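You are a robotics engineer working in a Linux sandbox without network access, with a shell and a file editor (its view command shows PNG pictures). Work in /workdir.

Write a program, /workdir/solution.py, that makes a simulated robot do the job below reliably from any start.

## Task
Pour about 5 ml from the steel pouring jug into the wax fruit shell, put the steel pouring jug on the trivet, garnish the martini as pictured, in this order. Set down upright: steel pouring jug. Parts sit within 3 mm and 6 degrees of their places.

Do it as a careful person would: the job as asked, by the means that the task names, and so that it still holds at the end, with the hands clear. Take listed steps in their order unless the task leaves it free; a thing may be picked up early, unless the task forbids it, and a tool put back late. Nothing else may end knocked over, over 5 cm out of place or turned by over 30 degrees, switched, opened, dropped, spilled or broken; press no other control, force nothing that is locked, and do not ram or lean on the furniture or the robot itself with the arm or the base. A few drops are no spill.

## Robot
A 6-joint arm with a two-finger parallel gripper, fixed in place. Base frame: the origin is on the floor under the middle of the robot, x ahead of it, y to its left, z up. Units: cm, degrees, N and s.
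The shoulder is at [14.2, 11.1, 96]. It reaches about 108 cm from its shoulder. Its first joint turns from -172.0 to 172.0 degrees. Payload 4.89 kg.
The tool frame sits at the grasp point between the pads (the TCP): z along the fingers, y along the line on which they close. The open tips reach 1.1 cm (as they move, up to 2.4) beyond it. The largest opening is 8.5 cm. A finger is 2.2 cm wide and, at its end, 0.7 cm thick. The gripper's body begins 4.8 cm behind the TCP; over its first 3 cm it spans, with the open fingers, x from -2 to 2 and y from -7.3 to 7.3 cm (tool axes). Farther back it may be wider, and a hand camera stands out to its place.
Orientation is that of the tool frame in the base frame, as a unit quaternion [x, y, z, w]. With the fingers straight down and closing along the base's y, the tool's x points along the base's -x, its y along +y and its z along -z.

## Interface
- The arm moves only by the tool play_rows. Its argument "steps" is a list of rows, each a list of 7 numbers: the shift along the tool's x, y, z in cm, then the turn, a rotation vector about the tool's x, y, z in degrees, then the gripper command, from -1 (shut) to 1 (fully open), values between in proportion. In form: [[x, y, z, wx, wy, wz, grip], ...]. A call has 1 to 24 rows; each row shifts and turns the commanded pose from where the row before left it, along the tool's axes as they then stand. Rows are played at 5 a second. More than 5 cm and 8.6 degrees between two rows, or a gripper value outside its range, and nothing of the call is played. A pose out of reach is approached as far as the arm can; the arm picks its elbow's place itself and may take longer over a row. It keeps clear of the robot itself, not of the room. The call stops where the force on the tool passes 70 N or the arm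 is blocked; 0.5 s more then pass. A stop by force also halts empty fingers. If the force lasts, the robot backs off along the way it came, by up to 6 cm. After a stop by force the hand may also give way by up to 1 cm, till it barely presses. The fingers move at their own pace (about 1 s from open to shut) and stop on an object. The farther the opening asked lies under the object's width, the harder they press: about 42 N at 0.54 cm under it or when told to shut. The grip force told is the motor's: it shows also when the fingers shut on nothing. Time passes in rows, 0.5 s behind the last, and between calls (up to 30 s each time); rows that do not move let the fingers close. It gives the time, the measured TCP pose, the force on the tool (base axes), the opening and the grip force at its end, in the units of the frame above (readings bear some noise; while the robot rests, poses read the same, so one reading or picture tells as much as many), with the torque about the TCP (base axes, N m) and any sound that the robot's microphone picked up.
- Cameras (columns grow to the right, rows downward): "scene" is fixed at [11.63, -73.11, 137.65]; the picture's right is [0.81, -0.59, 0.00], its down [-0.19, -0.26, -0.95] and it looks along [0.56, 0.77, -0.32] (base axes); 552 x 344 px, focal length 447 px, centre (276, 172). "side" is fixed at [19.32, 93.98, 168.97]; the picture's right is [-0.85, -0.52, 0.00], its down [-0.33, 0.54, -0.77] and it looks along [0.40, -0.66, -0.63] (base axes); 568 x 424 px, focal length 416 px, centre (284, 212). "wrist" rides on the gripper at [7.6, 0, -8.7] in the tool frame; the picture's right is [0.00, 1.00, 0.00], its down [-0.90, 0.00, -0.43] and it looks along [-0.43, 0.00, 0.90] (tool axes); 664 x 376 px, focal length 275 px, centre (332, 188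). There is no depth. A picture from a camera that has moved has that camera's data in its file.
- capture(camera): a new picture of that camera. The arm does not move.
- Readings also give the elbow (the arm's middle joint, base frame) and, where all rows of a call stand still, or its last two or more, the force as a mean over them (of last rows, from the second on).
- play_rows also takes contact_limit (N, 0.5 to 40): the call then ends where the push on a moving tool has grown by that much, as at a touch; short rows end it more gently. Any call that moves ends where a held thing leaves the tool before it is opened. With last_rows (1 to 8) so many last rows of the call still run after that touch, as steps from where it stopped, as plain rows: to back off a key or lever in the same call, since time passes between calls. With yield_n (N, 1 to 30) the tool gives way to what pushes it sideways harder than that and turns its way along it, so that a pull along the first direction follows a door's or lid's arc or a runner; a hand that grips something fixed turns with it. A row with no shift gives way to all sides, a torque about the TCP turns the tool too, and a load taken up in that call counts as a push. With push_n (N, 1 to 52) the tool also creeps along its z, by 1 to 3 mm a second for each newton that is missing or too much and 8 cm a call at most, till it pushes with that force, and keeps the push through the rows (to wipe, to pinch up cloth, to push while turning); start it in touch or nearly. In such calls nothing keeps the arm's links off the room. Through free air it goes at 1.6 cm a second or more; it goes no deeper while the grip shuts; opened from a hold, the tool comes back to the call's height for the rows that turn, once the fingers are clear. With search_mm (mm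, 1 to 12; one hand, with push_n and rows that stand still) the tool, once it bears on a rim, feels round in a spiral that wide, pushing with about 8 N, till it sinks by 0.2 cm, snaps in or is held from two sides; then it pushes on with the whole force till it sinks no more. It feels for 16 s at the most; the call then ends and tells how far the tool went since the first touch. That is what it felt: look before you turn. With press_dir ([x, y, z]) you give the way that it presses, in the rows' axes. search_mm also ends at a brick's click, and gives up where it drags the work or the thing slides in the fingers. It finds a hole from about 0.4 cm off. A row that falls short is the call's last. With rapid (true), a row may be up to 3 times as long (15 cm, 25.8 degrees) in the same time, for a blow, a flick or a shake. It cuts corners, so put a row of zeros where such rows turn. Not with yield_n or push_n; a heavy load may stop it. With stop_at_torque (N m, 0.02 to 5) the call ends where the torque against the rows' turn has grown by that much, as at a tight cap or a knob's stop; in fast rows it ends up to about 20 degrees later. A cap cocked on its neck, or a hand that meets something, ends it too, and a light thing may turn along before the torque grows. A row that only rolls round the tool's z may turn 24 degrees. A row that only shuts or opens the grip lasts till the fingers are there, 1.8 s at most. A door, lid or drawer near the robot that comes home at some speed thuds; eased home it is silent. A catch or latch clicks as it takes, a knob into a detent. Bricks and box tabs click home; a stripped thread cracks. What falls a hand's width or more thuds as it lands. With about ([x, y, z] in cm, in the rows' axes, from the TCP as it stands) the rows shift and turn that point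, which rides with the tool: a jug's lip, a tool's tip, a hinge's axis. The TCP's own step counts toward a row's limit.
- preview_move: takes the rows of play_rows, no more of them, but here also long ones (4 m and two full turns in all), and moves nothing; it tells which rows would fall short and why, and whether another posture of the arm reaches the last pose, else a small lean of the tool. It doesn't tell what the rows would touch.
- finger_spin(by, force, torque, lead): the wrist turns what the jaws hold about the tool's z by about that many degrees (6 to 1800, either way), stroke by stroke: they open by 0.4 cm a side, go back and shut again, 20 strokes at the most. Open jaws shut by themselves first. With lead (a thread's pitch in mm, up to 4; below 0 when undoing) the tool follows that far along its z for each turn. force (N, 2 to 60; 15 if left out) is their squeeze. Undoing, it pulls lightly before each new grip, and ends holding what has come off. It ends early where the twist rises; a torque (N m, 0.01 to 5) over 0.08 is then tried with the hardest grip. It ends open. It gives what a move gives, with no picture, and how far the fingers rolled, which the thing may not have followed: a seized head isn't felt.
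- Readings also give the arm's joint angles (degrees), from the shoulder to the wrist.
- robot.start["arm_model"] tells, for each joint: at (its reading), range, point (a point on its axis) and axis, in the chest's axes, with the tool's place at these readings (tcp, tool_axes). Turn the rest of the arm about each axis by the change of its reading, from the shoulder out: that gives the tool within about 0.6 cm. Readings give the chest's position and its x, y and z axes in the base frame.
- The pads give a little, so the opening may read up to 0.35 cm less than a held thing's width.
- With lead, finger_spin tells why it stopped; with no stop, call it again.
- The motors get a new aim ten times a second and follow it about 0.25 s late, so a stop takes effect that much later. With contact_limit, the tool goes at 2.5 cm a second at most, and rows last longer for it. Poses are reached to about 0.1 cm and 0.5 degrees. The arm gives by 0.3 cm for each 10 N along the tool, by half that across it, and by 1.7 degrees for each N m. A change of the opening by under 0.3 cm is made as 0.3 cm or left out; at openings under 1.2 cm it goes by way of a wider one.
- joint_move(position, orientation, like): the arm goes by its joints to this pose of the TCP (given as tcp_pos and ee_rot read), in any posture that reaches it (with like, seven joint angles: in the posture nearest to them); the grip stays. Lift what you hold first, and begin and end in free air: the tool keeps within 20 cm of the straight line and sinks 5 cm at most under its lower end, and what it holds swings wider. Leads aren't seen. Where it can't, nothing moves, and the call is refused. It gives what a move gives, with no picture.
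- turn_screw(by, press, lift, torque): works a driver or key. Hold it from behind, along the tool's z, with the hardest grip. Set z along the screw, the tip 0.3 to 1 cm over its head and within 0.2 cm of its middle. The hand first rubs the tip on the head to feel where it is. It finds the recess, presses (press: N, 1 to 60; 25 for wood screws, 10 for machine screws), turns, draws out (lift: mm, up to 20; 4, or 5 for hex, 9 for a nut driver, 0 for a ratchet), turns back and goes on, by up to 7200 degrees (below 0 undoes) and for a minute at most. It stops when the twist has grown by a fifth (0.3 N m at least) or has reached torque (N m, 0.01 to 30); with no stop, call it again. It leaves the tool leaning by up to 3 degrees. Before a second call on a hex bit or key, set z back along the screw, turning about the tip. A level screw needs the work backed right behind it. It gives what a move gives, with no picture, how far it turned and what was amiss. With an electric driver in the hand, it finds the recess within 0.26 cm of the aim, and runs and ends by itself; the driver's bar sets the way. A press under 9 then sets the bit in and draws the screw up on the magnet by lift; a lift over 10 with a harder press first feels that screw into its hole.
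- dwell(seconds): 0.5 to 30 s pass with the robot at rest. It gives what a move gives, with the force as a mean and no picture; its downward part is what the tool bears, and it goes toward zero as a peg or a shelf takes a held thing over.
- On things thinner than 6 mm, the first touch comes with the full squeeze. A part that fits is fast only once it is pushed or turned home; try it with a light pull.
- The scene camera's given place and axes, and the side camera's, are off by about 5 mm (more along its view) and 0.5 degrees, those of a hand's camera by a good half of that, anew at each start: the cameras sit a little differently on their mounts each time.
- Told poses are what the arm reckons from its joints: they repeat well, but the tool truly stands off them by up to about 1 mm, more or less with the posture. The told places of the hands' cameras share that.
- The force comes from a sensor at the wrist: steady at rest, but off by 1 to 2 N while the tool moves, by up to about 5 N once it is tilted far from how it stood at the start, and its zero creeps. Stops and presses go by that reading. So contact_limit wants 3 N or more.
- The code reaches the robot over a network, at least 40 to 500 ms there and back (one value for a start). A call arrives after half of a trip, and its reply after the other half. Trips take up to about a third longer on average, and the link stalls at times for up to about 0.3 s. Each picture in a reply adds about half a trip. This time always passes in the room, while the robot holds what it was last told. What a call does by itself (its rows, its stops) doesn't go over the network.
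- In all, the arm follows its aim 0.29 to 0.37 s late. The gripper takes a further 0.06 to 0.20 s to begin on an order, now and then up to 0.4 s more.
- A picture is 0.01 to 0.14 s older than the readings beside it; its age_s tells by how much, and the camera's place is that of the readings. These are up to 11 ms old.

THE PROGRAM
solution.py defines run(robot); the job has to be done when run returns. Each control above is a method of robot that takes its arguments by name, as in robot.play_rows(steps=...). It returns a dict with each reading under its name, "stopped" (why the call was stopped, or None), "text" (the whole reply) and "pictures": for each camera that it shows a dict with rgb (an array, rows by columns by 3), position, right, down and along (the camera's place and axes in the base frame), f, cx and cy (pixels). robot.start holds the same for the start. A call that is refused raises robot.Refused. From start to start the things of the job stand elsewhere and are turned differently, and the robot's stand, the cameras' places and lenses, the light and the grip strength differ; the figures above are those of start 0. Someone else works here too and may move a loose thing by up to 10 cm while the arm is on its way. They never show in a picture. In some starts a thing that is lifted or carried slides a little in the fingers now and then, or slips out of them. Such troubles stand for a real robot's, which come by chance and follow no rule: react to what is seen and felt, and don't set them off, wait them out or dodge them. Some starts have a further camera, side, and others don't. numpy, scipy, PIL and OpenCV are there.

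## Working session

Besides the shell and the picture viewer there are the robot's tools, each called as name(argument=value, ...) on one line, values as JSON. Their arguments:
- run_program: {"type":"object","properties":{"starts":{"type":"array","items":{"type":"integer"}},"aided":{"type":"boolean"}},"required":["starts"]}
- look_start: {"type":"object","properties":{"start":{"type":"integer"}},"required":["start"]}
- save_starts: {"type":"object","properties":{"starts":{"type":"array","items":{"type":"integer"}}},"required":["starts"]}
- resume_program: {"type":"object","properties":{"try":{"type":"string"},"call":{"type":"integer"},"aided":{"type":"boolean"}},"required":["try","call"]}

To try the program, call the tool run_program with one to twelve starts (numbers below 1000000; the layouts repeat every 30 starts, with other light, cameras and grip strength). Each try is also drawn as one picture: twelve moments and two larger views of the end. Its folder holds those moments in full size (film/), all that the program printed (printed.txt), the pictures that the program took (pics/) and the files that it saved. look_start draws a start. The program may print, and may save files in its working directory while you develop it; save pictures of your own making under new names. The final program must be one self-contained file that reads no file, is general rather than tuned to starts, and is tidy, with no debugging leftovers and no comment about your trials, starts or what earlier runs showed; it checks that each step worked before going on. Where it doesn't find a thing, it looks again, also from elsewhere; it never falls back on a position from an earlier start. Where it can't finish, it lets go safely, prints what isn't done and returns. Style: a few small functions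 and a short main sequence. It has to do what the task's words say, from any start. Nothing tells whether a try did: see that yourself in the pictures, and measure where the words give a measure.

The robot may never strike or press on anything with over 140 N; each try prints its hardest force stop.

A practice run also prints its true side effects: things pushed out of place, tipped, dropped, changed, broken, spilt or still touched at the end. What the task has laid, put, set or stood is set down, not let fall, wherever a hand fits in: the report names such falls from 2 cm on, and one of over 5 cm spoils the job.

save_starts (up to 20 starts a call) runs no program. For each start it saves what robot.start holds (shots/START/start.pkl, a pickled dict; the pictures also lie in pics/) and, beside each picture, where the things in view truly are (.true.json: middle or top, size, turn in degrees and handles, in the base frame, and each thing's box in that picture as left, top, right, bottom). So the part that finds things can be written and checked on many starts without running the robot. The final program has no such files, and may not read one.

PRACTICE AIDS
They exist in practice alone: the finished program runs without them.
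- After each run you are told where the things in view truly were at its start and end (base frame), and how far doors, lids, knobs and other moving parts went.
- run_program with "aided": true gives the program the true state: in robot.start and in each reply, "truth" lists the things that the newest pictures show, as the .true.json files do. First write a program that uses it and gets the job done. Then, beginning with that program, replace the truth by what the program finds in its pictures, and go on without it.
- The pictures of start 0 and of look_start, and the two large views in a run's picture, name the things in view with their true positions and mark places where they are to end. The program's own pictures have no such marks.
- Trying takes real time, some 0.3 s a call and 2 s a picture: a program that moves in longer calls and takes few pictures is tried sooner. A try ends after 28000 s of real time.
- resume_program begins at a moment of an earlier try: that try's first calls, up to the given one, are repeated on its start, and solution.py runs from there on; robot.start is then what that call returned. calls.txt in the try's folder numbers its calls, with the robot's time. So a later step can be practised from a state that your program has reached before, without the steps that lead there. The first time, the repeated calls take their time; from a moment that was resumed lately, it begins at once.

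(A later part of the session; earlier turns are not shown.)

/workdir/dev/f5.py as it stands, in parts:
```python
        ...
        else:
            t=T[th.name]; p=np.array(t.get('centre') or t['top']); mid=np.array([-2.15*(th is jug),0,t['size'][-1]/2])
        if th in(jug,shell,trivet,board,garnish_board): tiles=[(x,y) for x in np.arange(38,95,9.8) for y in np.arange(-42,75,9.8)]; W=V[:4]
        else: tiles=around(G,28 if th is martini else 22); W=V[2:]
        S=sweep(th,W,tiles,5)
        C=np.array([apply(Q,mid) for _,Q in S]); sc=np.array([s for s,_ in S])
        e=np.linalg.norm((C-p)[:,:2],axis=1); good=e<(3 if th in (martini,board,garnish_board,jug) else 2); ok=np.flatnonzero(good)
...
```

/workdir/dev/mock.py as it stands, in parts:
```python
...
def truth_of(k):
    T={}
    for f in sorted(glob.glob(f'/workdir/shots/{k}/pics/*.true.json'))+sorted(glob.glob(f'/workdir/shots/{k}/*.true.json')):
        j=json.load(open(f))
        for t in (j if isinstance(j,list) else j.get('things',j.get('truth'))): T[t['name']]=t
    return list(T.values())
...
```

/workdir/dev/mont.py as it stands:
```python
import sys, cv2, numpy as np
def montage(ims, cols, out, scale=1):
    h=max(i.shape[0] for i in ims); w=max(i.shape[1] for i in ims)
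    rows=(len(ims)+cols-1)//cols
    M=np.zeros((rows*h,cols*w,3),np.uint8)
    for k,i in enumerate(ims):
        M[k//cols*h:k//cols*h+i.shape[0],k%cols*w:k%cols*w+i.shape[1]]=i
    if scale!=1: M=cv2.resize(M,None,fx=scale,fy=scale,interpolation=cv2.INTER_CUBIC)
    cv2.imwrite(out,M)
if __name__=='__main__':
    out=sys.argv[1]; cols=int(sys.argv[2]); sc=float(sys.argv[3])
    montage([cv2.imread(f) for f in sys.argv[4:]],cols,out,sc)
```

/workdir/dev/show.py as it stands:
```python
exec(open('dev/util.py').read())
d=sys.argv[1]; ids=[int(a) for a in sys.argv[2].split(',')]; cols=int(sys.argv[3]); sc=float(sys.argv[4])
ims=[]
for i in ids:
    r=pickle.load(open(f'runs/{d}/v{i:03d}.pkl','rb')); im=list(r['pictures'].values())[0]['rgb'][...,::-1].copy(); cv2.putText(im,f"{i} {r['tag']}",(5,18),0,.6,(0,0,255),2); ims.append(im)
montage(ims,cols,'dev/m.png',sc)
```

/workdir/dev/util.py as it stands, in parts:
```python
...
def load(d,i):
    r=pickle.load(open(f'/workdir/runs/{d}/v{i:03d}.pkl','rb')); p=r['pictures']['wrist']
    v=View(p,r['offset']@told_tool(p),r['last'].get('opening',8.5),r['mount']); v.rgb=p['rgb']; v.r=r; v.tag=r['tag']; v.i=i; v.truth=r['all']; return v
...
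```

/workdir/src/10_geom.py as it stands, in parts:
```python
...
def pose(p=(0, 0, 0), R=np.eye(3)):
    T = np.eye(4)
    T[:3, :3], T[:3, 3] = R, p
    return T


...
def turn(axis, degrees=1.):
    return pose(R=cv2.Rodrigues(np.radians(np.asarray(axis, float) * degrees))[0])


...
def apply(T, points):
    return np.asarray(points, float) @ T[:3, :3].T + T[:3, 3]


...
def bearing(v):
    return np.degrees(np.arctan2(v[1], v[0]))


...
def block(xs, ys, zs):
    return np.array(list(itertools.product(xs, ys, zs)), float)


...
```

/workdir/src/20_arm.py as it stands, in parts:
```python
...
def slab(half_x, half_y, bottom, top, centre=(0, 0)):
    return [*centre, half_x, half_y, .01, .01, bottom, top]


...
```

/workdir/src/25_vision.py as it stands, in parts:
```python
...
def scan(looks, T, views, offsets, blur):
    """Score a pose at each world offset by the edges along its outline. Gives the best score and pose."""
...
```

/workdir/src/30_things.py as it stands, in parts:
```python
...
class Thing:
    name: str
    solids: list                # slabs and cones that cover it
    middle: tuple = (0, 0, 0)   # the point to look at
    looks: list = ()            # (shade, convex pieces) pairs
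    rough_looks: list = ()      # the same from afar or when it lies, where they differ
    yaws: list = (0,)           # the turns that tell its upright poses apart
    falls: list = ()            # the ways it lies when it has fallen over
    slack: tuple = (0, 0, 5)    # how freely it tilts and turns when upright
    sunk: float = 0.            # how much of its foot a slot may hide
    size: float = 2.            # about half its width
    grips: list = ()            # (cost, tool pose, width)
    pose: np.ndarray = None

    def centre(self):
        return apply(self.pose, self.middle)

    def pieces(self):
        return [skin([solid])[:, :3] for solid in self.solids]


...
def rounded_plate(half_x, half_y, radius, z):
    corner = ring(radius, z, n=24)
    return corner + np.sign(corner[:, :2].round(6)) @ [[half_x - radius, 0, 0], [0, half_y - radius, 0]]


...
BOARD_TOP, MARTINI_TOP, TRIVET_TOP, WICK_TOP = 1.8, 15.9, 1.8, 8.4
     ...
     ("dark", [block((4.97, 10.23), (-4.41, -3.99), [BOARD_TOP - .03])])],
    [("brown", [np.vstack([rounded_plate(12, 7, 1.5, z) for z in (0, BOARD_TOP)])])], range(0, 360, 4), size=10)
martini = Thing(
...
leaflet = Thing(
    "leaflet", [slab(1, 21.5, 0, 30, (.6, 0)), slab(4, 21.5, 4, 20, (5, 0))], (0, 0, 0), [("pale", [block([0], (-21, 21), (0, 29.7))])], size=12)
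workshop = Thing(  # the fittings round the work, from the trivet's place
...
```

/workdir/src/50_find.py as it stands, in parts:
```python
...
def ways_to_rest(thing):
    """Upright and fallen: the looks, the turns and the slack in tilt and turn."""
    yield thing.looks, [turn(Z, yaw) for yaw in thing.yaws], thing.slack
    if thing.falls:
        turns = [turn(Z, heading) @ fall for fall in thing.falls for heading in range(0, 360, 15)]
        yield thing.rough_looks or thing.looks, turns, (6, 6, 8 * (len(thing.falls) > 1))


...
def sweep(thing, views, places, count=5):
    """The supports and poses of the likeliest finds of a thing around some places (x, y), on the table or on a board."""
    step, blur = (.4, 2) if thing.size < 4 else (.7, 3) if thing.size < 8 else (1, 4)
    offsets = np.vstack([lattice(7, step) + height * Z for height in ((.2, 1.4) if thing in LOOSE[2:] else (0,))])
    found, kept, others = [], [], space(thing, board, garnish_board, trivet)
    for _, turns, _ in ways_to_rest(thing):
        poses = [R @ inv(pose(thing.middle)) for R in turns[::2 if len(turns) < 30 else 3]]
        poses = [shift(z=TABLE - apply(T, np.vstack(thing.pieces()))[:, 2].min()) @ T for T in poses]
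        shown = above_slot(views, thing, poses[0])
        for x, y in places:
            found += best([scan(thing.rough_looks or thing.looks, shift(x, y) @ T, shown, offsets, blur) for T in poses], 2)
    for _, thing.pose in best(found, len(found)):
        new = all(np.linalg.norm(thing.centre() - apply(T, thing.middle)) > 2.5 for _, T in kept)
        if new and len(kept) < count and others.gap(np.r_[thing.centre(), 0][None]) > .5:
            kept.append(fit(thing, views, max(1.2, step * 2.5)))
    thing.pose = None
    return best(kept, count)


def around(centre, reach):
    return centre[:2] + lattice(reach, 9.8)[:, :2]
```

View /workdir/start0/pics/000_side.png

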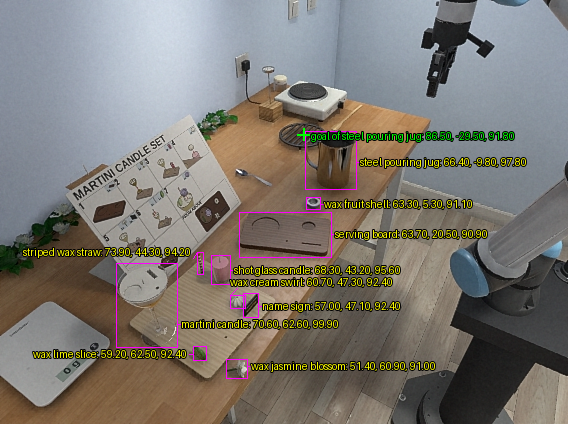

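View /workdir/start0/pics/000_scene.png

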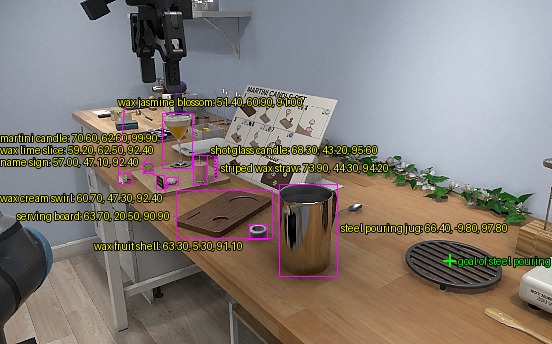

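```bash
cd /workdir && cat > dev/g1.py <<'E'
exec(open('dev/util.py').read())
from mock import truth_of
import collections
R=collections.defaultdict(list)
for k in range(30):
    T={t['name']:t for t in truth_of(k)}
    s=pickle.load(open(f'shots/{k}/start.pkl','rb')); R['tcp'].append(np.r_[s['tcp_pos'],0,0])
    c=np.array(T['trivet'].get('top') or T['trivet']['centre'])
    for n,t in T.items():
        p=np.array(t.get('centre') or t['top']); R[n].append(np.r_[p,(p-c)[:2]])
    if 'name sign' in T:
        t=T['name sign']; p=apply(pose(t['centre'])@turn(Z,t['yaw']),[-6.5,8.5,0]); R['garnish'].append(np.r_[p,(p-c)[:2]])
for n,v in R.items(): print('%-22s'%n,len(v),np.min(v,0).round(0),np.max(v,0).round(0))
E
python dev/g1.py; python dev/show.py 016_start10 1,2,3,4,5,6 3 0.7
```

```text
tcp                    30 [ 17. -26. 120.   0.   0.] [ 54.  44. 130.   0.   0.]
steel pouring jug      30 [ 44. -22.  98. -25.  13.] [ 74.   1.  98. -12.  23.]
wax fruit shell        30 [ 44.  -9.  91. -24.  31.] [ 67.  17.  91. -17.  38.]
trivet                 30 [ 66. -40.  91.   0.   0.] [ 86. -20.  92.   0.   0.]
serving board          30 [ 45.  15.  91. -26.  50.] [ 68.  37.  91. -17.  60.]
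martini candle         30 [ 46.  45.  94. -28.  84.] [ 73.  80. 100.  -9. 107.]
shot glass candle      30 [ 41.  30.  92. -29.  65.] [ 76.  60.  96. -10.  87.]
wax cream swirl        30 [ 37.  36.  92. -34.  70.] [ 74.  77.  92. -12.  97.]
name sign              30 [ 37.  38.  92. -32.  72.] [ 58.  60.  92. -29.  79.]
wax jasmine blossom    30 [ 37.  37.  91. -35.  69.] [ 63.  71.  92. -10.  97.]
wax lime slice         30 [ 39.  53.  92. -30.  88.] [ 59.  75.  92. -27.  95.]
striped wax straw      29 [ 54.  36.  94. -15.  72.] [ 75.  57.  94. -12.  76.]
garnish                30 [ 46.  44.  92. -23.  80.] [ 66.  66.  92. -20.  85.]
waxy teaspoon          4 [67. -8. 91.  1. 32.] [77. 12. 91.  1. 32.]
garnish board          3 [ 49.  46.  91. -22.  82.] [ 66.  58.  91. -21.  85.]
dial thermometer       1 [ 86. -27. 101.  20.  -8.] [ 86. -27. 101.  20.  -8.]
martini leaflet        1 [ 75.  22. 103.   3.  61.] [ 75.  22. 103.   3.  61.]
```

View /workdir/dev/m.png

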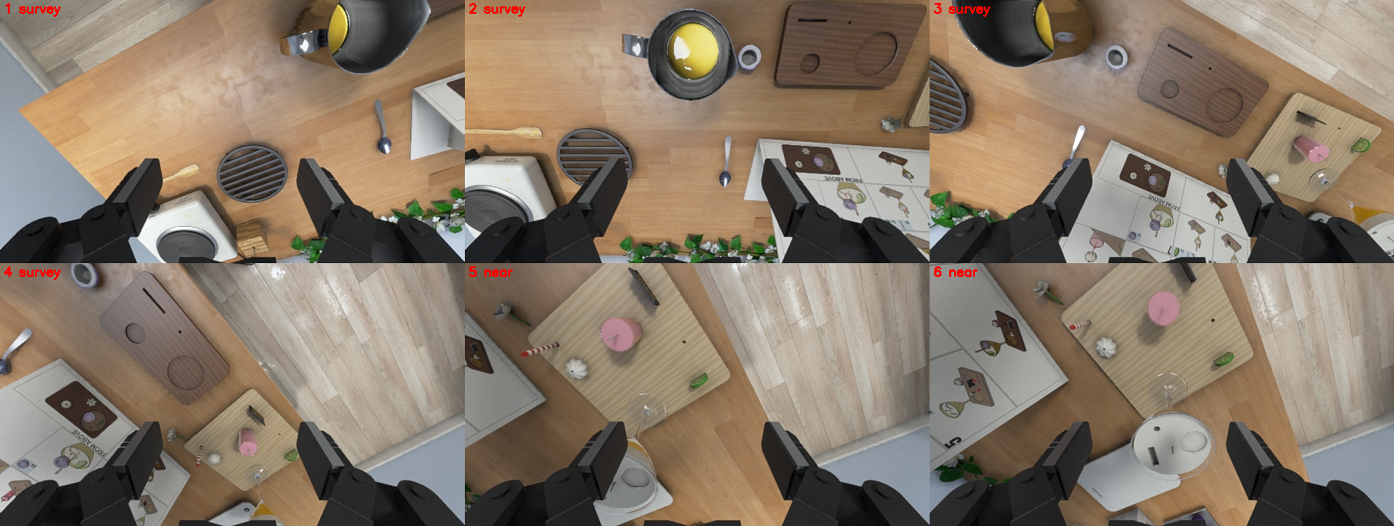

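```bash
cd /workdir && python - <<'E'
import re
s=open('src/30_things.py').read()
s=s.replace("rough_looks: list = ()      # the same from afar or when it lies, where they differ","lying_looks: list = ()      # the same when it lies, where they differ")
s=s.replace('''    [("brown", [np.vstack([rounded_plate(12, 7, 1.5, z) for z in (0, BOARD_TOP)])])], range(0, 360, 4), size=10)''','''    yaws=range(0, 360, 4), size=10)''')
s=s.replace('''    "leaflet", [slab(1, 21.5, 0, 30, (.6, 0)), slab(4, 21.5, 4, 20, (5, 0))], (0, 0, 0), [("pale", [block([0], (-21, 21), (0, 29.7))])], size=12)''',
'''    "leaflet", [slab(7 - .22 * z, 21.2, z, z + 3, (7 + .22 * z, 0)) for z in range(0, 27, 3)], (1, 0, 2),
    [("pale", [apply(turn(Y, 24), block([0], (-21, 21), (0, 29.7)))])], yaws=range(-12, 13, 2), size=12)''')
open('src/30_things.py','w').write(s)
s=open('src/50_find.py').read()
s=s.replace("thing.rough_looks or thing.looks, turns","thing.lying_looks or thing.looks, turns")
s=s.replace("    for _, turns, _ in ways_to_rest(thing):\n        poses = [R","    for looks, turns, _ in ways_to_rest(thing):\n        poses = [R").replace("scan(thing.rough_looks or thing.looks, shift","scan(looks, shift")
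open('src/50_find.py','w').write(s)
s=open('dev/f5.py').read()
s=s.replace("        else:\n            t=T[th.name]","        elif th is leaflet: p=np.array(c)+[-3,63,0]\n        else:\n            t=T[th.name]")
s=s.replace("        else: tiles=around","        elif th is leaflet: tiles=around(p,15); W=V\n        else: tiles=around")
s=s.replace("        C=np.array([apply","        if th is leaflet: print(d,[(round(s,2),(Q[:2,3]-c[:2]).round(1),round(bearing(Q[:,0]),1)) for s,Q in S[:2]],(T.get('martini leaflet') or {}).get('yaw'))\n        C=np.array([apply")
open('dev/f5.py','w').write(s)
E
(timeout 560 python dev/f5.py leaflet martini > /tmp/a.txt 2>&1 &  timeout 560 python dev/f5.py serving shot > /tmp/b.txt 2>&1; wait); cat /tmp/a.txt /tmp/b.txt | sed 's/np.float[0-9]*//g'
```

```text
runs/016_start10 [((0.8), array([-4.7, 59.7]), (-4.4)), ((0.56), array([-3.2, 76.4]), (-4.7))] -94.0
runs/016_start12 [((0.5), array([-6.4, 65.3]), (2.5)), ((0.49), array([-5.2, 66.1]), (1.9))] -88.0
runs/016_start17 [((0.82), array([-3.2, 59.8]), (-3.1)), ((0.81), array([-3.3, 59.8]), (-3.1))] -93.0
runs/016_start20 [((0.84), array([-2. , 65.4]), (-0.1)), ((0.65), array([-1.8, 72.7]), (-0.2))] -90.0
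runs/016_start23 [((0.86), array([-3.8, 60.7]), (2.4)), ((0.58), array([-4.3, 62. ]), (2.2))] -88.0
runs/016_start25 [((0.52), array([-5.9, 70.7]), (-0.6)), ((0.3), array([-6.3, 59.9]), (-0.4))] -91.0
runs/016_start26 [((0.78), array([-2.5, 66.7]), (1.3)), ((0.4), array([-2.3, 53. ]), (1.3))] -89.0
runs/016_start3 [((0.8), array([-2. , 68.3]), (0.4)), ((0.78), array([-2.1, 68.3]), (0.4))] -90.0
runs/016_start4 [((0.61), array([-3.7, 67. ]), (5.0)), ((0.45), array([-3.4, 61.3]), (5.0))] -85.0
runs/016_start5 [((0.75), array([-2.7, 60.8]), (-4.7)), ((0.48), array([-2. , 77.7]), (-4.5))] -94.0
runs/016_start7 [((0.64), array([-5.4, 68. ]), (-5.2)), ((0.61), array([-5.2, 67.9]), (-5.1))] -95.0
runs/016_start9 [((0.77), array([-3.4, 69.4]), (2.6)), ((0.74), array([-3.3, 69.5]), (2.5))] -88.0
ini candle 12.6s 0(0.1 61/17) 0(0.3 76/40) 0(0.2 61/40) 0(0.5 65/35) 0(0.3 68/18) -- -- 0(0.1 84/ 0) 0(0.3 46/30) 0(0.2 80/21) 0(0.4 55/32) 0(0.2 66/18)
leaflet    1.4s -- -- -- -- 1(1.7 57/85) -- -- -- 1(1.8 44/61) -- -- --
ass candle 6.8s 0(0.0 56/ 0) 0(0.3 50/28) 0(0.1 67/ 0) 0(0.0 67/ 0) 0(0.3 57/13) 0(0.2 58/28) 0(0.1 65/18) 0(0.2 51/ 0) 0(0.6 91/62) 0(0.2 48/14) 0(0.1 52/21) 0(0.0 63/ 0)
ving board 19.3s 0(0.4 60/28) 0(0.2 64/34) 0(0.3 69/31) 0(0.2 77/54) 0(0.3 68/31) 0(0.3 55/35) 0(0.5 61/38) 0(0.7 62/58) -- 0(0.3 48/31) 0(0.5 63/53) --
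```

```bash
cd /workdir && python dev/show.py 016_start25 4,5,6,7 4 0.52 && cp dev/m.png /tmp/1.png && python dev/show.py 016_start26 4,5,6,7 4 0.52 && python -c "
import cv2,numpy as np
cv2.imwrite('dev/m.png',np.vstack([cv2.imread('/tmp/1.png'),cv2.imread('dev/m.png')]))"
```

```text
(no output)
```

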